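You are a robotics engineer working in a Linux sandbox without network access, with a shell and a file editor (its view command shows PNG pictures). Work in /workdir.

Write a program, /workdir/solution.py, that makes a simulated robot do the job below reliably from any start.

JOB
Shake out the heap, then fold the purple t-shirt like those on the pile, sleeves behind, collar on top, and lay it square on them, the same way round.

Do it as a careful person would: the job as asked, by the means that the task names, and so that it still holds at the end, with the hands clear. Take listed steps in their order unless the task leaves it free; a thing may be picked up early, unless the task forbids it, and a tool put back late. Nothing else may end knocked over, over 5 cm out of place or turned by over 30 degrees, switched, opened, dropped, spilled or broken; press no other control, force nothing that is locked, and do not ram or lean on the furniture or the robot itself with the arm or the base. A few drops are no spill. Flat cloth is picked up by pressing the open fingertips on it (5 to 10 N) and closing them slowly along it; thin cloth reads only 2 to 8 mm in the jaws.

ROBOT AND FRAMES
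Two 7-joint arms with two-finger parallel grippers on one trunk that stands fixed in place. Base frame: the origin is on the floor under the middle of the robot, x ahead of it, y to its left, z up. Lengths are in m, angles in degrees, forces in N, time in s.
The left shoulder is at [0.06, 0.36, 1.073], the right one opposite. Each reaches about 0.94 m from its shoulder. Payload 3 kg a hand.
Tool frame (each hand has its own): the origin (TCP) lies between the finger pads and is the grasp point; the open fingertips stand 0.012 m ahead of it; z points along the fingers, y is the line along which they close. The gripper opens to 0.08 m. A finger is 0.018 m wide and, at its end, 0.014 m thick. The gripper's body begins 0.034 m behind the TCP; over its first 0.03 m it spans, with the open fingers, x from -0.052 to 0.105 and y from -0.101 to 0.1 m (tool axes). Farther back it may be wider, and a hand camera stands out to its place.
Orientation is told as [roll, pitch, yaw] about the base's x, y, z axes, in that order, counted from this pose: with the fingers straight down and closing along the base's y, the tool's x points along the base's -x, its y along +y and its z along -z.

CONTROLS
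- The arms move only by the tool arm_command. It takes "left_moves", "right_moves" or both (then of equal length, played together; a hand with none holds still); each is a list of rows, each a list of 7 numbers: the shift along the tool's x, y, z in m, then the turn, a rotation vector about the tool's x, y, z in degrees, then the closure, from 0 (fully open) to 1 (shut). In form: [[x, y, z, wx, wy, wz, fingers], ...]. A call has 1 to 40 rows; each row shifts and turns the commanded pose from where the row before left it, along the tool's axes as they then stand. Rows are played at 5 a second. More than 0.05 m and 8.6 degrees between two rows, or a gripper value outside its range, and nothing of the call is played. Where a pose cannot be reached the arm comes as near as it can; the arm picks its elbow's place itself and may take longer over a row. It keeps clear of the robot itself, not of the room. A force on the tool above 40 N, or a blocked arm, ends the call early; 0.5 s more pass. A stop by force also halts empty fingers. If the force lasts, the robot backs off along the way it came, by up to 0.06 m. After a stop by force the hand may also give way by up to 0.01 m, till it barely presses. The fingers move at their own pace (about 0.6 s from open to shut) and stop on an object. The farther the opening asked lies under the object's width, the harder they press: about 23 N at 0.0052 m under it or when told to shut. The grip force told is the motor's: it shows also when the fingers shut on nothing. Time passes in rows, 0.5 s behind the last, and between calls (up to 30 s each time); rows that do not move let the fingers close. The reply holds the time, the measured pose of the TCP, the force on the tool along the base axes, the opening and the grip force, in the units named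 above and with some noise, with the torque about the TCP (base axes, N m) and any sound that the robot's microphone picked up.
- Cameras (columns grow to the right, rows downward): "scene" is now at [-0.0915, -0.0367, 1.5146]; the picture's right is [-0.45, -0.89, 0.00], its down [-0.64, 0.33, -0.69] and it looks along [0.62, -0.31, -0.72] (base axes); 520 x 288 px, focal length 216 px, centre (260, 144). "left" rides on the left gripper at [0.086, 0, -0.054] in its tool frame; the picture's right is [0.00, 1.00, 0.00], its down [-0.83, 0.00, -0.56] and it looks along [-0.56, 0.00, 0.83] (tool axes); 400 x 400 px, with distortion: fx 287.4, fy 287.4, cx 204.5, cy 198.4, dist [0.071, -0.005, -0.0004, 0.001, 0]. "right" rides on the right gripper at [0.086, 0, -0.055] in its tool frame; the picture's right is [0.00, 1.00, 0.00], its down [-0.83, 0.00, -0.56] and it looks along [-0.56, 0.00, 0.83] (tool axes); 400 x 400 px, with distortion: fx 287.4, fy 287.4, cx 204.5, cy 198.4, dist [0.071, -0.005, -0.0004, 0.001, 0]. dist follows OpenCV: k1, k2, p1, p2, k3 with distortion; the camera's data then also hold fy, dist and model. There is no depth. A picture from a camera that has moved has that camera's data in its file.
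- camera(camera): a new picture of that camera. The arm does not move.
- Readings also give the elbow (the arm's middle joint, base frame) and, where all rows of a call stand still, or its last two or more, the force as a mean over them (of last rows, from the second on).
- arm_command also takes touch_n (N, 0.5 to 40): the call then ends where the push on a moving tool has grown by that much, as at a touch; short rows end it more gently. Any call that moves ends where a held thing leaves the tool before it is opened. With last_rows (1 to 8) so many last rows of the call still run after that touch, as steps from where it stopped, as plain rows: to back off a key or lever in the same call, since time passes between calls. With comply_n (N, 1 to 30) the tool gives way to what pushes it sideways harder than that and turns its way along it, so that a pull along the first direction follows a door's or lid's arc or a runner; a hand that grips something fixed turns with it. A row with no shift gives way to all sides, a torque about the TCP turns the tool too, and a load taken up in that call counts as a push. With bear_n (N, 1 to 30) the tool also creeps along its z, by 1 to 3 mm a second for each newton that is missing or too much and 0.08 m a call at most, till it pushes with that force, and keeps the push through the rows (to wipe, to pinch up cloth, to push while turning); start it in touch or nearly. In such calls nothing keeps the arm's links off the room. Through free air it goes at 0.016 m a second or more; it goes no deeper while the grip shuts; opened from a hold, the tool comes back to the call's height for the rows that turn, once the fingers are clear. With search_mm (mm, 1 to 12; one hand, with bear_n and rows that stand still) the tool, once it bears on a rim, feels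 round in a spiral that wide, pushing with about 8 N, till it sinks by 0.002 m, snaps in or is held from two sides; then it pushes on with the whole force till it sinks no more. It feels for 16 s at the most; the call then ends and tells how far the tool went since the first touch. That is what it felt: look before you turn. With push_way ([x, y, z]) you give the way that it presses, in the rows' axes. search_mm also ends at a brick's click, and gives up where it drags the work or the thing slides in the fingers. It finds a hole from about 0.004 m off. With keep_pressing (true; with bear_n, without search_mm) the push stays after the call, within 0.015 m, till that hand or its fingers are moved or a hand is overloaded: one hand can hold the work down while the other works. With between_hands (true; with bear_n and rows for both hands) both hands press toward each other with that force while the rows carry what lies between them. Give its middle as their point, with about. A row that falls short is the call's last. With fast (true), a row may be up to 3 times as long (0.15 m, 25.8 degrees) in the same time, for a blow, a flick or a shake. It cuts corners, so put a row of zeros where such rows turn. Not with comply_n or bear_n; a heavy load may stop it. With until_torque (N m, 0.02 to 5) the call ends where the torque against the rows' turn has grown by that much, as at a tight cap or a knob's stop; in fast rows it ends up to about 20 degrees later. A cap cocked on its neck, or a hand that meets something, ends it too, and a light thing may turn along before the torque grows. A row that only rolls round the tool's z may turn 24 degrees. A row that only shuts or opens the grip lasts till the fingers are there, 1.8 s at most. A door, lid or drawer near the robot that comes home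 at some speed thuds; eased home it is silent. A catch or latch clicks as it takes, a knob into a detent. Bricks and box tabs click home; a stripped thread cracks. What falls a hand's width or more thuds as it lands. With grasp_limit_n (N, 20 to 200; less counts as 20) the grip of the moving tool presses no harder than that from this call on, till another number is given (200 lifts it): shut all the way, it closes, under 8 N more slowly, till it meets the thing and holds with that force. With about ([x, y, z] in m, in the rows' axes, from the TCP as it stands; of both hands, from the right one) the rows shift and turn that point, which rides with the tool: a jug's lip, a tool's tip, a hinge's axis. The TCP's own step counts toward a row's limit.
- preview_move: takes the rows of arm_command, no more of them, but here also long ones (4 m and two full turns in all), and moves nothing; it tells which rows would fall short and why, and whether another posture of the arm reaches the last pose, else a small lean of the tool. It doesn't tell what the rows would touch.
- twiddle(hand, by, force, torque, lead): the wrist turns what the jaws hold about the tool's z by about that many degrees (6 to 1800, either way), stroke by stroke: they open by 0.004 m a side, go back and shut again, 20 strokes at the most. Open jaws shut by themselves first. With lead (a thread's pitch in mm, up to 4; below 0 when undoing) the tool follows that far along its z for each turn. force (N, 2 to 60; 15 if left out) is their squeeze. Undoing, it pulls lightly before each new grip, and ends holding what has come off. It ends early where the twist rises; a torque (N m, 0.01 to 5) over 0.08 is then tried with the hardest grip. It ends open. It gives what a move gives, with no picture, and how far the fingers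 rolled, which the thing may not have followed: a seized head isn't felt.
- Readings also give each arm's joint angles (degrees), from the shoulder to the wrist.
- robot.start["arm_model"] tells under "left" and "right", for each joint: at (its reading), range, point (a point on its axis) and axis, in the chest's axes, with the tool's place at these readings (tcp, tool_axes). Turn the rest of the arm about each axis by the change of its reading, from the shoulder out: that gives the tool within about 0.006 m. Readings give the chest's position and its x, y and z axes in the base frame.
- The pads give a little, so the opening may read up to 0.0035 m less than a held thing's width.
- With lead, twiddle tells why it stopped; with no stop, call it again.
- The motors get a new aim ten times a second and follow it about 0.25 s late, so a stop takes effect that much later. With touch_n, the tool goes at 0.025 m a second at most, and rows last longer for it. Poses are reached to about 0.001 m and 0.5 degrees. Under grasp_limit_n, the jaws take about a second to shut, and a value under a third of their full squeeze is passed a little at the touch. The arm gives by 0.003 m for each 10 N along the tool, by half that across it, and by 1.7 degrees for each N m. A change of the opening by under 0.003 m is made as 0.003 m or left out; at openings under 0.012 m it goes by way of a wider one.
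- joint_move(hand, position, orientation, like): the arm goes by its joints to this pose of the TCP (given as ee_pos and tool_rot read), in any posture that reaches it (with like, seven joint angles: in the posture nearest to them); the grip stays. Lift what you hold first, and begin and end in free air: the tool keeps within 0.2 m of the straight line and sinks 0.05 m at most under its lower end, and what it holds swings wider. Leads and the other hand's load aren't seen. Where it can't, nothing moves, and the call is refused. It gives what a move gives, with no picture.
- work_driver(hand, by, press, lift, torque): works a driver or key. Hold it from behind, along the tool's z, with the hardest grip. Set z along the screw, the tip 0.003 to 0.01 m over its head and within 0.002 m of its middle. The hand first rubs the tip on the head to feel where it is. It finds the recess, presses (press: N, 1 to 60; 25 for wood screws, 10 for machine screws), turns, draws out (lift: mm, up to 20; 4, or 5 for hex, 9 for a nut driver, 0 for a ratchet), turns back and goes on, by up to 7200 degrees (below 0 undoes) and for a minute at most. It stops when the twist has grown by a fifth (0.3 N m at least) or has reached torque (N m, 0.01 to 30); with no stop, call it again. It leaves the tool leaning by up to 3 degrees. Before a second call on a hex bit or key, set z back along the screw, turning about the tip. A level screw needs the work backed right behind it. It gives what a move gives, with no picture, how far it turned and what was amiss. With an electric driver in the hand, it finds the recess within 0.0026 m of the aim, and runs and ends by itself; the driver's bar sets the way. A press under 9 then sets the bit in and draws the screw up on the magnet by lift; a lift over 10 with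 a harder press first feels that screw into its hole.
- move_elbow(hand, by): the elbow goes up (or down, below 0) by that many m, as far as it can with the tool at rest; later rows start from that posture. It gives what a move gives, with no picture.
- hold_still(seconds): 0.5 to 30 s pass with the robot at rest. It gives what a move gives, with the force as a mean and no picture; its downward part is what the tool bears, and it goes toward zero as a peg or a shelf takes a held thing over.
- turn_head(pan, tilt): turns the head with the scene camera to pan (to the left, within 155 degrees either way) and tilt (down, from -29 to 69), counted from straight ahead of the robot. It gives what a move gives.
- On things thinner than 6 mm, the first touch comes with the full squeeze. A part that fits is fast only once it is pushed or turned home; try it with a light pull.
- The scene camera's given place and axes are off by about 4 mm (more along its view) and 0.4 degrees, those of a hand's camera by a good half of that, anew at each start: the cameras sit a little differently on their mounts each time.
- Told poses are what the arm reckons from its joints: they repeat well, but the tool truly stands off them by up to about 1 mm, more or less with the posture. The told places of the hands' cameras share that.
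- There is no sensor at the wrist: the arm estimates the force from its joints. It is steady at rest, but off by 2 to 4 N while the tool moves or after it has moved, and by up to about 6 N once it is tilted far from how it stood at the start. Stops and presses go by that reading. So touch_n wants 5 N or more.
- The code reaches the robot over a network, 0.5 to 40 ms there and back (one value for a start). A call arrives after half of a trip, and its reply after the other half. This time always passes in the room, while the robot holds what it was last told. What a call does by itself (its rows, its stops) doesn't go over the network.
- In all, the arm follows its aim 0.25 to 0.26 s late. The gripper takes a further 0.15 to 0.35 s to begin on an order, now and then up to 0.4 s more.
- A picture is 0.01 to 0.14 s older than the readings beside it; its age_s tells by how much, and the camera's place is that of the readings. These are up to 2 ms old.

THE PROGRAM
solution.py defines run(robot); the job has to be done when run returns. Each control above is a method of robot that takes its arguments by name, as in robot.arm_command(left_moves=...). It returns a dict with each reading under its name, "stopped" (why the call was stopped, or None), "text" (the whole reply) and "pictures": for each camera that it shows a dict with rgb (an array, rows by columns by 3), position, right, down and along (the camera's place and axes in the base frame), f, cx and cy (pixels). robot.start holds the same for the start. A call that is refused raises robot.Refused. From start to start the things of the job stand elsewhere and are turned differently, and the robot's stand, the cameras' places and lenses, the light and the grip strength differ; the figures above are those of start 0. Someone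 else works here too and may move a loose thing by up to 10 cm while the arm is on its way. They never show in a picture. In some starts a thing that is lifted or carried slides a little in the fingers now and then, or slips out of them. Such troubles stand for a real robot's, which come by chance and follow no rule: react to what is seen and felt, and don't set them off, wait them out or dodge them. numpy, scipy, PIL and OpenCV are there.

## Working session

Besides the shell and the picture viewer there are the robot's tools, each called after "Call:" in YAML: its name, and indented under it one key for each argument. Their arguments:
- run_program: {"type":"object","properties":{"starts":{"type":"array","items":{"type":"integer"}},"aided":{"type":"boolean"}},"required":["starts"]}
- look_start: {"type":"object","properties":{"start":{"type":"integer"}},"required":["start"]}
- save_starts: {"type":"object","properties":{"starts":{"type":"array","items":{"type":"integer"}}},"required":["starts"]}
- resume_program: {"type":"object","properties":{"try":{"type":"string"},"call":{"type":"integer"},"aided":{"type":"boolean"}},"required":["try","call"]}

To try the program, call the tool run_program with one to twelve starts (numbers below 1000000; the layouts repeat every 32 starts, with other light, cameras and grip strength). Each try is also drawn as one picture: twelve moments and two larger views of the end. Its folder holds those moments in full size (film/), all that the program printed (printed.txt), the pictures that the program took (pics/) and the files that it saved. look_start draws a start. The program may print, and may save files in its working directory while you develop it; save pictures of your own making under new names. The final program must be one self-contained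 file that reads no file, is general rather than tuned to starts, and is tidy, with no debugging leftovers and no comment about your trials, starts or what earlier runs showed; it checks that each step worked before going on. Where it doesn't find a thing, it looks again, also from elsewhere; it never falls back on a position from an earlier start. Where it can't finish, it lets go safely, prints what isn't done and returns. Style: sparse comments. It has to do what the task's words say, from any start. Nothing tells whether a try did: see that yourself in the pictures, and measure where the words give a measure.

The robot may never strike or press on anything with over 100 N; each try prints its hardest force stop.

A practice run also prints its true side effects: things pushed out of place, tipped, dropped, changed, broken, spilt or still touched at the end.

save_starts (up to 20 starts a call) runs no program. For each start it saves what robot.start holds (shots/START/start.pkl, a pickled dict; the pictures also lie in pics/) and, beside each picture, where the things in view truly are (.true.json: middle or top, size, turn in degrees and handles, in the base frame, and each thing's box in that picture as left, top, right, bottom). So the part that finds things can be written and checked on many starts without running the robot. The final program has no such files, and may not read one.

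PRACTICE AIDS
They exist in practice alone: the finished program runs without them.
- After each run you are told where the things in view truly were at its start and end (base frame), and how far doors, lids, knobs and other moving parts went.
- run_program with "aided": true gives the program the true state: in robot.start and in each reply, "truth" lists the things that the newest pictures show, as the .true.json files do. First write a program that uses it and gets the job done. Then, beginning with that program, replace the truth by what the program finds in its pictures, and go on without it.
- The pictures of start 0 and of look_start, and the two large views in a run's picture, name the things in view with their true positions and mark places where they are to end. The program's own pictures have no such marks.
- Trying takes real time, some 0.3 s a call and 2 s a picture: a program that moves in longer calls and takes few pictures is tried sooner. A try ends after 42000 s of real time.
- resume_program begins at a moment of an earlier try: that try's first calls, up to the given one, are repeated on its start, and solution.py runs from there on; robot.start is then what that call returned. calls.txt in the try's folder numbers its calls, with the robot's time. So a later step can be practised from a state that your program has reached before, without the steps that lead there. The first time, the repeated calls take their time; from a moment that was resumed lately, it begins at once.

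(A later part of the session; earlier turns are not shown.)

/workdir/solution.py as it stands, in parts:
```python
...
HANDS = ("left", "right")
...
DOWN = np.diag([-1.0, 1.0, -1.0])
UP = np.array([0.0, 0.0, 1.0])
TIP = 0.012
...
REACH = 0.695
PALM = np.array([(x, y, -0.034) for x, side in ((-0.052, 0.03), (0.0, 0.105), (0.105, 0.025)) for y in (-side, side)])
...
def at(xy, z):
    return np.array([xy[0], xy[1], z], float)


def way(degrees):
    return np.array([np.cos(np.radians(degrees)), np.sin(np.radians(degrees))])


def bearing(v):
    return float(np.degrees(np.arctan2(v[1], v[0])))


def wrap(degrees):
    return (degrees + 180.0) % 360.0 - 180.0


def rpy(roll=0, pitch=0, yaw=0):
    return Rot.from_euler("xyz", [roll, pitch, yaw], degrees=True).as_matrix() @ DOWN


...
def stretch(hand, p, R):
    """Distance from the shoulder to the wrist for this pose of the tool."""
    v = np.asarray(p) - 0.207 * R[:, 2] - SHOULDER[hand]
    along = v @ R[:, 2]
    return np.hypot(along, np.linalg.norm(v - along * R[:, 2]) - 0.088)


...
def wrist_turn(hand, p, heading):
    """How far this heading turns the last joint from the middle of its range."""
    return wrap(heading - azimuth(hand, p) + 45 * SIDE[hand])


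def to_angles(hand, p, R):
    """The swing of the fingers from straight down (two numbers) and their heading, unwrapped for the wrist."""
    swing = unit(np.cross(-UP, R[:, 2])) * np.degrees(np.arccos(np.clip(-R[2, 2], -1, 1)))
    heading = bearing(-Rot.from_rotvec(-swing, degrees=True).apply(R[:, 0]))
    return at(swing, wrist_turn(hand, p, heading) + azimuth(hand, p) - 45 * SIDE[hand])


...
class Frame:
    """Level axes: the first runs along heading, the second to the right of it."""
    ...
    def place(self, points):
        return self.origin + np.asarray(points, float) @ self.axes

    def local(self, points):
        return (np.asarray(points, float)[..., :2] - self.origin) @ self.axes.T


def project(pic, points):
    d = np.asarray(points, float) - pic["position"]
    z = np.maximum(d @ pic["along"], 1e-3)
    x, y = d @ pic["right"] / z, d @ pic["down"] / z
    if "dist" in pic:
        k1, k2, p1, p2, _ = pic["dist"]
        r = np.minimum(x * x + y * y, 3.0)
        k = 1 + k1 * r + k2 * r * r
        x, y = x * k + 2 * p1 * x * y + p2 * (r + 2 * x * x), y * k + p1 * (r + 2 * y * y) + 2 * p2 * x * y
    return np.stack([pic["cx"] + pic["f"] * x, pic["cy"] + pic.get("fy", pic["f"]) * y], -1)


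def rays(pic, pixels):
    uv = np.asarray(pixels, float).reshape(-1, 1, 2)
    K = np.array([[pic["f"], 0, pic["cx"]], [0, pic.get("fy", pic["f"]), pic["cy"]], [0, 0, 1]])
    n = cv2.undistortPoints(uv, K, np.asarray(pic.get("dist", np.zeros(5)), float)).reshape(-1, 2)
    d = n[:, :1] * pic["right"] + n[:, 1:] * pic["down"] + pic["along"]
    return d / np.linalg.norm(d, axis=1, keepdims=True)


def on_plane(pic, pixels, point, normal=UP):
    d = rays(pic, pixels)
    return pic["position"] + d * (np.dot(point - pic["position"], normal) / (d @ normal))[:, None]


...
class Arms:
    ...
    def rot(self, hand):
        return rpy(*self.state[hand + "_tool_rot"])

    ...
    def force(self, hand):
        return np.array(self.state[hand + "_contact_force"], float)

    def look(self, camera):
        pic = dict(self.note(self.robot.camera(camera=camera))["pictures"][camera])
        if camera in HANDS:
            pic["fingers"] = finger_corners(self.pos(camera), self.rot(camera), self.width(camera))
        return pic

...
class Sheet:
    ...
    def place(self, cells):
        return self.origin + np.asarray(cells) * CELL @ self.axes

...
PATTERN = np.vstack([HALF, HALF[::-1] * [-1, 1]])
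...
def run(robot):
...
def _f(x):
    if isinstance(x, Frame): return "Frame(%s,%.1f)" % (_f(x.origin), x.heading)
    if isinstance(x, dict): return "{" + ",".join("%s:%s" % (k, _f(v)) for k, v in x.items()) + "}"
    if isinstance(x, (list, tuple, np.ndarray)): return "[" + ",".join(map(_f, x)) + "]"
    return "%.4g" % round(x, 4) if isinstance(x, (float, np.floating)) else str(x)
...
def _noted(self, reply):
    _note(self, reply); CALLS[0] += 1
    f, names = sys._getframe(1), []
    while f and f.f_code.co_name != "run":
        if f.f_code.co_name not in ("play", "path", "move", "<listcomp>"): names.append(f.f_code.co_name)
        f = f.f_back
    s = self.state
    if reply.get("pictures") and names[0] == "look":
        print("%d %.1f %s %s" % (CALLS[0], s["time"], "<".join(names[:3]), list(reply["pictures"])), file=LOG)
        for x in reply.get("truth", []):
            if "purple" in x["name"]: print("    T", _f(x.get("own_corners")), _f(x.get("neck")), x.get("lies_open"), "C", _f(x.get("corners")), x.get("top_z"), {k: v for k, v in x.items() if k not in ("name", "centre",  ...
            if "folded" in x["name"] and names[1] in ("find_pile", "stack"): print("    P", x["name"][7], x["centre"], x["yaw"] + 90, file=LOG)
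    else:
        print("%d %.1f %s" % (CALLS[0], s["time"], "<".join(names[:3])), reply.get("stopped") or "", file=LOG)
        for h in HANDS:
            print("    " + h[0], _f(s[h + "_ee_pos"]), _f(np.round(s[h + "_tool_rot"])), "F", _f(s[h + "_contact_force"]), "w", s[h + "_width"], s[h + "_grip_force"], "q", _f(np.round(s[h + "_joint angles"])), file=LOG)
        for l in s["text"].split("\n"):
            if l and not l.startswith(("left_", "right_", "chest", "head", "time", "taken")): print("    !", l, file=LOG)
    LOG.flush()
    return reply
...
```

```bash
cd /workdir && mkdir -p mock && cat > mock.py <<'E'
import sys,os,glob,json
seed=int(sys.argv[1]); D='/workdir/mock/%d'%seed; os.makedirs(D,exist_ok=True); os.chdir(D)
for f in glob.glob('*.png'): os.remove(f)
exec(open('/workdir/solution.py').read())
rng=np.random.default_rng(seed)
LAY=[((0.47,0.10),-4.75,(0.709,-0.791),-4),((0.449,0.146),2.25,(0.737,-0.573),4),((0.46,0.24),4.5,(0.786,-0.505),10),((0.44,0.06),-4,(0.675,-0.714),-9)][seed%4]
class Mock:
    class Refused(Exception): pass
    def __init__(s):
        s.T=Frame(LAY[0],LAY[1]); s.P=Frame(LAY[2],LAY[3]); s.z=0.745; s.t=0; s.n=0
        h=0.03; g=np.array([(i,j) for i in range(-13,14) for j in range(25)])
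        ok=[cv2.pointPolygonTest(PATTERN.astype(np.float32),(float(i*h),float(j*h)),True)>-0.011 for i,j in g]
        g=g[ok]; idx={tuple(k):n for n,k in enumerate(g)}; s.uv=g*h; s.E=[]
        for d in ((1,0),(0,1),(1,1),(1,-1)):
            for par in (0,1):
                e=np.array([(n,idx[(i+d[0],j+d[1])]) for (i,j),n in idx.items() if (i+d[0],j+d[1]) in idx and (i if d[0] else j)%2==par])
                s.E.append((e[:,0],e[:,1],h*np.hypot(*d),1.0 if 0 in d else 0.0))
        s.Q=np.array([[idx[k] for k in q] for (i,j) in idx for q in ([(i,j),(i+1,j),(i+1,j+1)],[(i,j),(i+1,j+1),(i,j+1)],[(i,j),(i+1,j),(i,j+1)],[(i,j),(i,j+1),(i-1,j+1)]) if all(k in idx for k in q)])
        c=s.uv[s.Q].mean(1); s.pr=(abs(c[:,0])<0.07)&(abs(c[:,1]-0.45)<0.05)
        q=Frame([0,0],rng.uniform(0,360)).place(s.uv-[0,0.35]); s.x=np.c_[q+s.T.place([0.225,0.38]),np.full(len(q),s.z+0.003)]+rng.normal(0,0.001,(len(q),3)); s.v=s.x*0
        s.p={'left':np.array([0.56,0,1.05]),'right':np.array([0.37,-0.45,1.05])}; s.R={k:DOWN.copy() for k in HANDS}; s.c={k:0. for k in HANDS}; s.g={}; s.inf=True
        k=rng.integers(len(q)); p0=s.x[k].copy(); top=at(s.T.place([0.225,0.38]),1.6); keep=s.p['left']
        s.g['left']=(np.array([k]),np.zeros((1,3)))
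        for p in np.r_[np.linspace(p0,top,10),[top]*8,np.linspace(top,at(top,0.78),15)]: s.step({'left':(s.x[k].copy(),p,DOWN)})
        s.g={}; s.inf=False; s.step({}); s.t=0; s.start=s.reply()
    def step(s,mv,n=60):
        dt=0.2/n; s.t+=0.2
        for it in range(n):
            x0=s.x; s.v*=1-2.0*dt; s.v[:,2]-=9.8*dt; x=x0+s.v*dt
            for rep in range(2):
              for h,(ids,off) in s.g.items():
                a,b,R=mv.get(h,(s.p[h],s.p[h],s.R[h])); x[ids]=a+(b-a)*(it+1)/n+off@R.T
              for i,j,L,k in s.E:
                d=x[j]-x[i]; l=np.sqrt((d*d).sum(1))+1e-9; e=(l-L)/l*0.5; e=np.where(e>0,e,np.maximum(e,-1)*(0.03*k+0.002)); d*=e[:,None]; x[i]+=d; x[j]-=d
            for F,lo,hi,z in ((s.T,np.array([-9.,-9]) if s.inf else np.zeros(2),np.array([9.,9]),s.z+0.003),(s.P,-np.array([.175,.14]),np.array([.175,.14]),s.z+0.042)):
                if s.inf and F is s.P: continue
                q=F.local(x); m=np.minimum(q-lo,hi-q); side=m.min(1)
                if F is s.P: z=s.z+0.042*np.clip(side/0.02+1,0,1); hit=x[:,2]<z; side=side*0+9; hit&=z>s.z+0.003
                else: hit=(side>0)&(x[:,2]<z)
                pen=z-x[:,2]; w=hit&(side<pen)
                if w.any(): x[w,:2]-=F.axes[m[w].argmin(1)]*side[w,None]
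                u=hit&~w; x[u,2]+=pen[u]; d=(x-x0)[u,:2]; l=np.linalg.norm(d,axis=1)+1e-12; x[u,:2]-=d*np.minimum(1,0.5*pen[u]/l)[:,None]
            s.v=(x-x0)/dt; s.x=x
    def reply(s,**k):
        s.n+=1; r={'time':round(s.t,1),'stopped':None,'text':'','pictures':{}}
        for h in HANDS:
            r.update({h+'_ee_pos':s.p[h].tolist(),h+'_tool_rot':Rot.from_matrix(s.R[h]@DOWN).as_euler('xyz',degrees=True).tolist(),h+'_contact_force':[0,0,0],h+'_width':0.006 if h in s.g else round(0.08*(1-s.c[h]),4),h+'_grip_force':0,h+'_joint angles':[0]*7,h+'_elbow':[0,0,1.4]})
        return r|k
    def turn_head(s,**k): return s.reply()
    def hold_still(s,seconds):
        for _ in range(int(seconds*5)): s.step({})
        return s.reply()
    def joint_move(s,hand,position,orientation,like=None):
        s.p[hand]=np.array(position); s.R[hand]=rpy(*orientation); return s.reply()
    def arm_command(s,left_moves=None,right_moves=None,fast=False,touch_n=None,bear_n=None,**k):
        M={h:m for h,m in zip(HANDS,(left_moves,right_moves)) if m}; warn=set(); assert not(fast and bear_n)
        n=len(next(iter(M.values()))); assert n<=40 and all(len(m)==n for m in M.values())
        for i in range(n):
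            mv={}
            for h,m in M.items():
                r=np.array(m[i]); f=3 if fast else 1; assert np.linalg.norm(r[:3])<=0.05*f and np.linalg.norm(r[3:6])<=8.6*f,r
                p=s.p[h]+s.R[h]@r[:3]; R=s.R[h]@Rot.from_rotvec(r[3:6],degrees=True).as_matrix()
                if stretch(h,p,R)>0.712: warn.add('%s REACH %.2f'%(h,stretch(h,p,R)))
                if stretch(h,p,R)<0.24: warn.add('%s CLOSE %.2f'%(h,stretch(h,p,R)))
                if abs(wrist_turn(h,p,to_angles(h,p,R)[2]))>150: warn.add(h+' WRIST')
                if p[2]+(PALM@R[2]).min()<s.z+0.003: warn.add(h+' PALM')
                if touch_n and p[2]<s.z+TIP: s.p[h]=at(p,s.z+TIP); return s.reply(stopped='touch')
                if bear_n and i==0: s.w0=0.08*(1-s.c[h])
                if bear_n and r[6]>0.95 and s.c[h]<=0.95:
                    q=(s.x-p)@R; d=np.hypot(q[:,0],q[:,1]*0.8); ids=np.where((d<0.022)&(abs(q[:,2])<0.04))[0]
                    if len(ids): s.g[h]=(ids,q[ids]*[1,0.2,0.3])
                if r[6]<0.8: s.g.pop(h,None)
                q=s.P.local(p)
                if p[2]<s.z+0.03 and r[6]<0.1 and (abs(q)<[0.192,0.157]).all() and (p-s.p[h])[:2]@(s.P.origin-p[:2])>0:
                    a=bearing(R[:,0])-bearing(s.R[h][:,0]); loc=s.P.local(s.p[h]); F=Frame(p,s.P.heading+wrap(a)); s.P=Frame(F.place(-np.clip(loc,[-.191,-.156],[.191,.156])),F.heading)
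                elif bear_n and r[6]<0.1 and (abs(q)<0.1).all(): s.P=Frame(s.P.origin+0.7*(p-s.p[h])[:2],s.P.heading)
                mv[h]=(s.p[h],p,R); s.p[h],s.R[h],s.c[h]=p,R,r[6]
            if np.linalg.norm(s.p['left']-s.p['right'])<0.2: warn.add('HANDS NEAR')
            if s.g or abs(s.v).max()>0.05: s.step(mv)
            else: s.t+=0.2
        for _ in range(2): s.step({})
        s.t+=0.1
        if warn: print(s.n,sorted(warn)[-3:])
        return s.reply(text='\n'.join(sorted(warn)[-3:]))
    def camera(s,camera):
        if camera=='scene':
            al=np.r_[way(-12)*np.cos(.49),-np.sin(.49)]; ri=at(way(-102),0); pic=dict(position=np.array([-0.09,-0.015,1.53]),right=ri,down=np.cross(al,ri),along=al,f=216.,cx=260.,cy=144.); size=(288,520,3)
        else:
            R=s.R[camera]; pic=dict(position=s.p[camera]+R@[0.086,0,-0.054],right=R[:,1],down=R@[-0.8264,0,-0.5632],along=R@[-0.5632,0,0.8264],f=287.,cx=200.,cy=200.); size=(400,400,3)
        im=np.full(size,(90,60,40),np.uint8); uv=np.indices(size[:2]).reshape(2,-1).T[:,::-1]
        down=rays(pic,uv)[:,2]<0
        q=s.T.local(on_plane(pic,uv,UP*s.z)); im.reshape(-1,3)[down&(q>0).all(1)&(q<[0.75,1.5]).all(1)]=(220,190,140)
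        q=s.P.local(on_plane(pic,uv,UP*(s.z+0.038))); im.reshape(-1,3)[down&(abs(q)<[.173,.138]).all(1)]=(195,170,50)
        X=s.x[s.Q]; d=X.mean(1)-pic['position']; front=(np.cross(X[:,1]-X[:,0],X[:,2]-X[:,0])*d).sum(1)<0; P=project(pic,X)
        for k in np.argsort(-np.linalg.norm(d,axis=1)):
            if ((X[k]-pic['position'])@pic['along']).min()>0.02: cv2.fillConvexPoly(im,(P[k]*16).astype(np.int32),(230,230,230) if front[k] and s.pr[k] and X[k,0,2]>0.85 else (130,100,190) if front[k] else (110,80,170),shift=4)
        pic['rgb']=im; cv2.imwrite('%03d_%s.png'%(s.n,camera),im[...,::-1])
        return s.reply(pictures={camera:pic})
m=Mock(); run(m); print('end',m.t,_f(m.P),LAY[2:],_f(m.P.local(m.x).min(0)),_f(m.P.local(m.x).max(0)))
E
time (python3 mock.py 0 & python3 mock.py 1; wait); grep -h "^#" mock/0/trace.txt mock/1/trace.txt
```

```text
19 ['left REACH 0.74', 'left REACH 0.76', 'left REACH 0.77']
20 ['HANDS NEAR', 'left REACH 0.77']
22 ['HANDS NEAR']
23 ['left REACH 0.76', 'left REACH 0.78', 'left REACH 0.79']
25 ['left REACH 0.75', 'left REACH 0.78', 'left REACH 0.80']
19 ['left REACH 0.75', 'left REACH 0.76', 'left REACH 0.77']
20 ['HANDS NEAR', 'left REACH 0.77']
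22 ['HANDS NEAR']
23 ['left REACH 0.79', 'left REACH 0.81', 'left REACH 0.82']
25 ['left REACH 0.79', 'left REACH 0.81', 'left REACH 0.83']
# survey 0.7443 Frame([0.4717,0.0973],-4.8) Frame([0.7102,-0.7918],-4.0) [0.3484,0.2781]
# length 0.158
# length 0.802
# survey 0.7443 Frame([0.4507,0.1438],2.2) Frame([0.7384,-0.5726],4.0) [0.3484,0.278]
# length 0.17
# length 0.788Traceback (most recent call last):
  File "/workdir/mock.py", line 99, in <module>
    m=Mock(); run(m); print('end',m.t,_f(m.P),LAY[2:],_f(m.P.local(m.x).min(0)),_f(m.P.local(m.x).max(0)))
              ~~~^^^
  File "<string>", line 809, in run
  File "<string>", line 652, in make_strip
  File "<string>", line 590, in open_out
  File "<string>", line 553, in spread
ValueError: matmul: Input operand 1 has a mismatch in its core dimension 0, with gufunc signature (n?,k),(k,m?)->(n?,m?) (size 2 is different from 3)
Traceback (most recent call last):
  File "/workdir/mock.py", line 99, in <module>
    m=Mock(); run(m); print('end',m.t,_f(m.P),LAY[2:],_f(m.P.local(m.x).min(0)),_f(m.P.local(m.x).max(0)))
              ~~~^^^
  File "<string>", line 809, in run
  File "<string>", line 652, in make_strip
  File "<string>", line 590, in open_out
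  File "<string>", line 553, in spread
ValueError: matmul: Input operand 1 has a mismatch in its core dimension 0, with gufunc signature (n?,k),(k,m?)->(n?,m?) (size 2 is different from 3)

real	0m10.162s
user	0m19.310s
sys	0m0.397s
```

```bash
cd /workdir && ls && cat build.sh && cat dev/base.py
```

```text
__pycache__
build.sh
dev
mock
mock.py
mont.py
ortho0.py
pics
runs
shots
solution.py
start0
tools.py
#!/bin/bash
cd /workdir
if [ "$1" = final ]; then cat dev/base.py dev/vis.py dev/shirt.py dev/job.py | grep -v '#D$' > solution.py
else cat dev/base.py dev/vis.py dev/shirt.py dev/job.py dev/dbg.py $1 > solution.py; fi
python3 -m py_compile solution.py
import numpy as np
import cv2
from scipy import ndimage, optimize
from scipy.spatial.transform import Rotation as Rot

HANDS = ("left", "right")
OTHER = {"left": "right", "right": "left"}
SIDE = {"left": 1.0, "right": -1.0}
SHOULDER = {h: np.array([0.06, 0.36 * SIDE[h], 1.073]) for h in HANDS}
DOWN = np.diag([-1.0, 1.0, -1.0])
UP = np.array([0.0, 0.0, 1.0])
TIP = 0.012
CELL = 0.002
REACH = 0.695
PALM = np.array([(x, y, -0.034) for x, side in ((-0.052, 0.03), (0.0, 0.105), (0.105, 0.025)) for y in (-side, side)])


class Trouble(Exception):
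    pass


def unit(v):
    v = np.asarray(v, float)
    return v / (np.linalg.norm(v) + 1e-12)


def at(xy, z):
    return np.array([xy[0], xy[1], z], float)


def way(degrees):
    return np.array([np.cos(np.radians(degrees)), np.sin(np.radians(degrees))])


def bearing(v):
    return float(np.degrees(np.arctan2(v[1], v[0])))


def wrap(degrees):
    return (degrees + 180.0) % 360.0 - 180.0


def rpy(roll=0, pitch=0, yaw=0):
    return Rot.from_euler("xyz", [roll, pitch, yaw], degrees=True).as_matrix() @ DOWN


def aim(heading, tilt=0.0, roll=0.0):
    """Fingers raised by tilt from straight down toward heading, then rolled about themselves."""
    return Rot.from_euler("zyz", [roll, -tilt, heading], degrees=True).as_matrix() @ DOWN


def azimuth(hand, p):
    return bearing(np.asarray(p)[:2] - SHOULDER[hand][:2])


def stretch(hand, p, R):
    """Distance from the shoulder to the wrist for this pose of the tool."""
    v = np.asarray(p) - 0.207 * R[:, 2] - SHOULDER[hand]
    along = v @ R[:, 2]
    return np.hypot(along, np.linalg.norm(v - along * R[:, 2]) - 0.088)


def lean(hand, p, R):
    """R, leant outward from the shoulder as little as brings p within reach."""
    axis = at(way(azimuth(hand, p) - 90), 0)
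    options = Rot.from_rotvec(np.radians(np.arange(0, 100, 3))[:, None] * axis).as_matrix() @ R
    return min(options, key=lambda S: max(stretch(hand, p, S), REACH))


def wrist_turn(hand, p, heading):
    """How far this heading turns the last joint from the middle of its range."""
    return wrap(heading - azimuth(hand, p) + 45 * SIDE[hand])


def to_angles(hand, p, R):
    """The swing of the fingers from straight down (two numbers) and their heading, unwrapped for the wrist."""
    swing = unit(np.cross(-UP, R[:, 2])) * np.degrees(np.arccos(np.clip(-R[2, 2], -1, 1)))
    heading = bearing(-Rot.from_rotvec(-swing, degrees=True).apply(R[:, 0]))
    return at(swing, wrist_turn(hand, p, heading) + azimuth(hand, p) - 45 * SIDE[hand])


def from_angles(angles):
    return Rot.from_rotvec(at(angles, 0), degrees=True).as_matrix() @ aim(angles[2])


class Frame:
    """Level axes: the first runs along heading, the second to the right of it."""

    def __init__(self, origin, heading):
        self.origin, self.heading = np.asarray(origin, float)[:2], heading
        self.axes = np.array([way(heading), way(heading - 90)])

    def place(self, points):
        return self.origin + np.asarray(points, float) @ self.axes

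    def local(self, points):
        return (np.asarray(points, float)[..., :2] - self.origin) @ self.axes.T


def project(pic, points):
    d = np.asarray(points, float) - pic["position"]
    z = np.maximum(d @ pic["along"], 1e-3)
    x, y = d @ pic["right"] / z, d @ pic["down"] / z
    if "dist" in pic:
        k1, k2, p1, p2, _ = pic["dist"]
        r = np.minimum(x * x + y * y, 3.0)
        k = 1 + k1 * r + k2 * r * r
        x, y = x * k + 2 * p1 * x * y + p2 * (r + 2 * x * x), y * k + p1 * (r + 2 * y * y) + 2 * p2 * x * y
    return np.stack([pic["cx"] + pic["f"] * x, pic["cy"] + pic.get("fy", pic["f"]) * y], -1)


def rays(pic, pixels):
    uv = np.asarray(pixels, float).reshape(-1, 1, 2)
    K = np.array([[pic["f"], 0, pic["cx"]], [0, pic.get("fy", pic["f"]), pic["cy"]], [0, 0, 1]])
    n = cv2.undistortPoints(uv, K, np.asarray(pic.get("dist", np.zeros(5)), float)).reshape(-1, 2)
    d = n[:, :1] * pic["right"] + n[:, 1:] * pic["down"] + pic["along"]
    return d / np.linalg.norm(d, axis=1, keepdims=True)


def on_plane(pic, pixels, point, normal=UP):
    d = rays(pic, pixels)
    return pic["position"] + d * (np.dot(point - pic["position"], normal) / (d @ normal))[:, None]


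def purple(rgb):
    r, g, b = np.moveaxis(cv2.GaussianBlur(rgb, (3, 3), 0).astype(np.float32) + 4, -1, 0)
    return (b > 1.13 * g) & (r > 0.98 * g) & (r < 1.15 * b)


def largest(mask):
    labels, n = ndimage.label(mask)
    if n == 0:
        return mask
    return labels == 1 + np.argmax(np.bincount(labels.ravel())[1:])


def pixels(mask):
    return np.argwhere(mask)[:, ::-1].astype(float)


class Arms:
    def __init__(self, robot):
        self.robot = robot
        self.state = dict(robot.start)
        self.closure = {h: 1.0 if self.width(h) < 0.025 else 1 - self.width(h) / 0.08 for h in HANDS}

    def note(self, reply):
        self.state.update(reply)
        return reply

    def pos(self, hand):
        return np.array(self.state[hand + "_ee_pos"], float)

    def rot(self, hand):
        return rpy(*self.state[hand + "_tool_rot"])

    def width(self, hand):
        return self.state[hand + "_width"]

    def force(self, hand):
        return np.array(self.state[hand + "_contact_force"], float)

    def look(self, camera):
        pic = dict(self.note(self.robot.camera(camera=camera))["pictures"][camera])
        if camera in HANDS:
            pic["fingers"] = finger_corners(self.pos(camera), self.rot(camera), self.width(camera))
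        return pic

    def play(self, tracks, **options):
        """Plays a list of (position, rotation, closure) for each hand, five a second, and checks the arrival."""
        rows = {}
        for hand, track in tracks.items():
            p, R = self.pos(hand), self.rot(hand)
            rows[hand] = []
            for q, S, closure in track:
                turn = Rot.from_matrix(R.T @ S).as_rotvec(degrees=True)
                rows[hand].append([*map(float, R.T @ (q - p)), *map(float, turn), float(np.clip(closure, 0, 1))])
                if np.linalg.norm(q - p) > 0.049 or np.linalg.norm(turn) > 8.5:
                    options["fast"] = True
                p, R = q, S
                self.closure[hand] = closure
        for i in range(0, len(next(iter(rows.values()))), 40):
            reply = self.note(self.robot.arm_command(**{h + "_moves": r[i:i + 40] for h, r in rows.items()}, **options))
            if "touch_n" in options:
                return reply
            if reply["stopped"]:
                raise Trouble(reply["stopped"])
            for hand, track in tracks.items():
                miss = self.pos(hand) - track[:i + 40][-1][0]
                if np.linalg.norm(miss) > (0.05 if "bear_n" in options else 0.025):
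                    raise Trouble(f"the {hand} hand fell short")
        return reply

    def path(self, *legs, **options):
        """Each leg gives (position, rotation, closure) for its hands; what is left out stays."""
        hands = [h for h in HANDS if any(h in leg for leg in legs)]
        now = {h: (self.pos(h), self.rot(h), self.closure[h]) for h in hands}
        tracks = {h: [] for h in hands}
        for leg in legs:
            count, ends = leg.get("rows", 1), {}
            for h in hands:
                goal = [old if new is None else new for old, new in zip(now[h], [*leg.get(h, ()), None, None, None])]
                ends[h] = [np.r_[p, to_angles(h, p, R), c] for p, R, c in (now[h], goal)]
                change = ends[h][1] - ends[h][0]
                count = max(count, 5 * np.linalg.norm(change[:3]) / leg.get("speed", 0.4),
                            5 * np.linalg.norm(change[3:6]) / leg.get("spin", 75.0))
            share = np.linspace(0, 1, int(np.ceil(count)) + 1)[1:]
            eased = share - leg.get("ease", 0.6) * np.sin(2 * np.pi * share) / (2 * np.pi)
            for h, (first, last) in ends.items():
                tracks[h] += [(v[:3], from_angles(v[3:6]), v[6]) for v in first + eased[:, None] * (last - first)]
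                now[h] = tracks[h][-1]
        return self.play(tracks, **options)

    def move(self, **leg):
        return self.path(leg)

    def grip(self, hands, closures, **options):
        """Steps the fingers through the closures; the tool rocks a little so that no row waits for them."""
        return self.play({h: [(self.pos(h) + 0.001 * self.rot(h)[:, 0] * ((i + 1) % 2), self.rot(h), c)
                              for i, c in enumerate(closures)] for h in hands}, **options)
```

```bash
cd /workdir && cat dev/vis.py dev/shirt.py
```

```text
class Sheet:
    """A picture redrawn on a plane: cell (row, column) lies at origin + (row * rows + column * columns) * CELL."""

    def __init__(self, pic, origin, rows, columns, size):
        self.origin, self.axes = np.asarray(origin, float), np.array([rows, columns], float)
        cells = np.moveaxis(np.indices([int(s / CELL) for s in size]), 0, -1)
        self.uv = project(pic, self.place(cells)).astype(np.float32)
        self.rgb = self.draw(pic["rgb"])
        self.seen = self.draw(clear_view(pic).astype(np.uint8) * 255) > 250

    def draw(self, image):
        return cv2.remap(image, self.uv[..., 0], self.uv[..., 1], cv2.INTER_LINEAR)

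    def place(self, cells):
        return self.origin + np.asarray(cells) * CELL @ self.axes

    def cell(self, points):
        points = np.asarray(points, float)
        n = points.shape[-1]
        return (points - self.origin[:n]) @ self.axes[:, :n].T / CELL

    def points(self, mask):
        return self.place(np.argwhere(mask))

    def outline(self, mask):
        contours = cv2.findContours(mask.astype(np.uint8), cv2.RETR_EXTERNAL, cv2.CHAIN_APPROX_NONE)[0]
        return self.place(max(contours, key=len)[:, 0, ::-1])

    def sample(self, image, points):
        return ndimage.map_coordinates(image.astype(np.float32), np.moveaxis(self.cell(points), -1, 0), order=1, mode="nearest")


def clear_view(pic):
    seen = np.ones(pic["rgb"].shape[:2], np.uint8)
    seen[:3], seen[-3:], seen[:, :3], seen[:, -3:] = 0, 0, 0, 0
    for corners in pic.get("fingers", ()):
        cv2.fillConvexPoly(seen, cv2.convexHull(project(pic, corners).astype(np.int32)), 0)
    return seen > 0


def finger_corners(p, R, width):
    shape = np.array([(x, y, z) for x in (-0.012, 0.012) for z, ys in ((0.015, (-0.003, 0.017)), (-0.036, (0.003, 0.04)))
                      for y in ys]) + [0, width / 2, 0]
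    return [p + (shape * [1, s, 1]) @ R.T for s in (1, -1)]


def from_above(pic, z):
    return Sheet(pic, [1.15, 0.45, z], [-1, 0, 0], [0, -1, 0], (0.9, 1.6))


def fit_box(points):
    """Middle, heading of the long side (away from the robot) and (length, width) of the tightest rectangle."""
    middle, size, angle = cv2.minAreaRect((np.asarray(points)[:, :2] * 1000).astype(np.float32))
    if size[0] < size[1]:
        size, angle = size[::-1], angle + 90
    return np.array(middle) / 1000, (angle + 90) % 180 - 90, np.array(size) / 1000


def find_table(pic, z):
    """Front left corner of the table and the heading of its left edge."""
    sheet = from_above(pic, z)
    tone = cv2.GaussianBlur(np.log(sheet.rgb.astype(np.float32) + 20), (0, 0), 1.5)
    step = np.hypot(*np.gradient(tone, axis=(0, 1))).max(-1)
    plain = ndimage.binary_erosion(sheet.seen & (step < 0.036), iterations=8)
    labels, count = ndimage.label(plain)
    ahead = sheet.place(np.moveaxis(np.indices(plain.shape), 0, -1))
    inner = labels[plain & (ahead[..., 0] > 0.52) & (ahead[..., 1] < 0.1) & ~purple(sheet.rgb)]
    if len(inner) < 1000:
        return None
    top = labels == np.argmax(np.bincount(inner))
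    border = top & ~ndimage.binary_erosion(top) & ndimage.binary_erosion(sheet.seen, iterations=14)
    normals = np.stack(np.gradient(ndimage.gaussian_filter(top.astype(np.float32), 3)), -1)[border]
    rim = sheet.points(border)[:, :2]
    best = None
    for heading in np.arange(-15, 15.1, 0.25):
        votes, corner = [], np.zeros(2)
        for outward in (way(heading + 180), way(heading + 90)):
            facing = normals @ outward > 0.9 * np.linalg.norm(normals, axis=1)
            counts, edges = np.histogram(rim[facing] @ outward, np.arange(-1, 1, CELL))
            counts = ndimage.gaussian_filter1d(counts.astype(float), 1.0)
            votes.append(counts.max())
            corner += outward * (edges[np.argmax(counts)] + 11 * CELL)
        if best is None or sum(votes) > sum(best[0]):
            best = votes, corner, heading
    return best[1:] if min(best[0]) > 10 else None


def find_pile(pic, z):
    """Middle, heading and (length, width) of the pile's top shirt."""
    sheet = from_above(pic, z)
    r, g, b = np.moveaxis(np.log(cv2.GaussianBlur(sheet.rgb, (0, 0), 1.0).astype(np.float32) + 8), -1, 0)
    yellow = g - b
    wood = np.percentile(yellow[sheet.seen & ~purple(sheet.rgb)], 35)
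    mask = sheet.seen & (yellow > wood + 0.36) & (r - g < 0.5 * yellow) & (r > g - 0.1) & (g > np.median(g[sheet.seen]) - 0.4)
    mask = largest(ndimage.binary_opening(ndimage.binary_fill_holes(mask), iterations=3))
    if mask.sum() * CELL ** 2 < 0.04:
        return None
    middle, heading, size = fit_box(sheet.outline(mask))
    return Frame(middle, heading), size


# The flat shirt, as (across from its middle line, up from its hem).
HEM, CUFF = np.array([0.24, 0.0]), np.array([0.36, 0.51])
HALF = np.array([HEM, (0.245, 0.42), (0.28, 0.385), CUFF, (0.29, 0.58), (0.21, 0.63), (0.08, 0.70), (0.04, 0.68)])
PATTERN = np.vstack([HALF, HALF[::-1] * [-1, 1]])
RIM = np.vstack([np.linspace(p, q, int(np.linalg.norm(q - p) / 0.02), endpoint=False)
                 for p, q in zip(PATTERN, np.roll(PATTERN, -1, 0))])
CORNERS = [(c * [s, 1], unit(inward) * [s, 1]) for c, inward in ((HEM, (-1, 1)), (CUFF, (-1, 0))) for s in (1, -1)]


def upright(pic, a, b):
    """The picture on the upright plane through a and b; columns run from a toward b."""
    along = unit(at(b - a, 0))
    return Sheet(pic, (a + b) / 2 - 0.55 * along, -UP, along, (0.9, 1.1))


def cloth(sheet):
    mask = largest(ndimage.binary_opening(purple(sheet.rgb) & sheet.seen, iterations=2))
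    if mask.sum() * CELL ** 2 < 0.003:
        raise Trouble("the shirt is not in view")
    return mask


def best_corner(sheet, merit):
    """The point of the shirt's outline, and the way inward there, that merit(points, inward, sharpness) likes best."""
    mask = ndimage.binary_fill_holes(cloth(sheet))
    points = sheet.outline(mask)[:, :2]
    points = points[sheet.sample(ndimage.binary_erosion(sheet.seen, iterations=6), points) > 0.5]
    if not len(points):
        raise Trouble("no edge of the shirt is in view")
    soft = cv2.GaussianBlur(mask.astype(np.float32), (0, 0), 0.016 / CELL)
    inward = np.stack([sheet.sample(g, points) for g in np.gradient(soft)], -1) @ sheet.axes[:, :2]
    inward /= np.linalg.norm(inward, axis=1, keepdims=True) + 1e-9
    best = np.argmax(merit(points, inward, 2 - 4 * sheet.sample(soft, points)))
    return points[best], inward[best]


def drape(a, b, points):
    """Pattern points as (along, signed depth) when the shirt hangs from a and b; what lies beyond a hand droops."""
    along, depth = Frame((a + b) / 2, bearing(b - a)).local(points).T
    beyond = np.maximum(abs(along) - np.linalg.norm(b - a) / 2, 0)
    return np.stack([along - 0.7 * beyond * np.sign(along), np.copysign(np.hypot(depth, 0.95 * beyond), depth)], -1)


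def find_hold(mask, span):
    """The pattern points whose drape is most like the hanging outline, and the share that agrees."""
    seen = cv2.resize(mask.astype(np.float32), (110, 90), interpolation=cv2.INTER_AREA) > 0.5
    gaps = np.linalg.norm(RIM[:, None] - RIM, axis=2) - span
    best = (RIM[0], RIM[1], 0.0)
    for i, j in np.argwhere((gaps > -0.01) & (gaps < 0.11) & (RIM[:, :1] >= 0)):
        both = np.zeros((184, 110), np.uint8)
        cv2.fillPoly(both, [np.round(drape(RIM[i], RIM[j], RIM) * 100 + [54.5, 91.5]).astype(np.int32)], 1)
        shape = (both[93:183] | both[90:0:-1]) > 0
        share = np.count_nonzero(shape & seen) / np.count_nonzero(shape | seen)
        if share > best[2]:
            best = (RIM[i], RIM[j], share)
    return best


def hangs_free(a, b, corner):
    along, depth = drape(a, b, corner)
    other_layer = drape(a, b, RIM).astype(np.float32)
    return abs(depth) > 0.25 and cv2.pointPolygonTest(other_layer, (float(along), float(-depth)), True) < -0.03


def by_its_side(a, b):
    """Whether the shirt hangs by one side, hem to the left, with the other hem corner and cuff free."""
    side = np.sign(a[0])
    return abs(a[0]) > HEM[0] - 0.1 and a[1] < 0.12 and b[0] * side > 0.05 and b[1] > 0.42


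def regrasps(a, b):
    """The shortest list of (hand, corner) that ends with the shirt held by its side."""
    front = [(a, b, [])]
    for a, b, steps in front:
        if by_its_side(a, b):
            return steps
        for corner in sorted(CORNERS, key=lambda c: -abs(drape(a, b, c[0])[1])):
            for hand, hold in (("left", (corner[0], b)), ("right", (a, corner[0]))):
                if len(steps) < 3 and np.linalg.norm(hold[0] - hold[1]) > 0.3 and hangs_free(a, b, corner[0]):
                    front.append((*hold, steps + [(hand, corner)]))
    raise Trouble("no corner hangs free")


def fit_pattern(sheet, mask, guess, rim):
    """The frame near guess that puts these pattern points on the outline, and each one's distance outside it."""
    outside = (ndimage.distance_transform_edt(~mask) - ndimage.distance_transform_edt(mask)) * CELL

    def frame(v):
        return Frame(guess.origin + v[:2], guess.heading + 100 * v[2])

    def misses(v):
        return sheet.sample(outside, frame(v).place(rim))

    fits = [optimize.least_squares(misses, v, loss="cauchy", f_scale=0.005, diff_step=None, max_nfev=30)
            for v in ([0, 0, 0], [0.04, 0, 0], [0, 0.04, 0], [0, -0.04, 0])]
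    best = min(fits, key=lambda fit: fit.cost)
    return frame(best.x), best.fun
```

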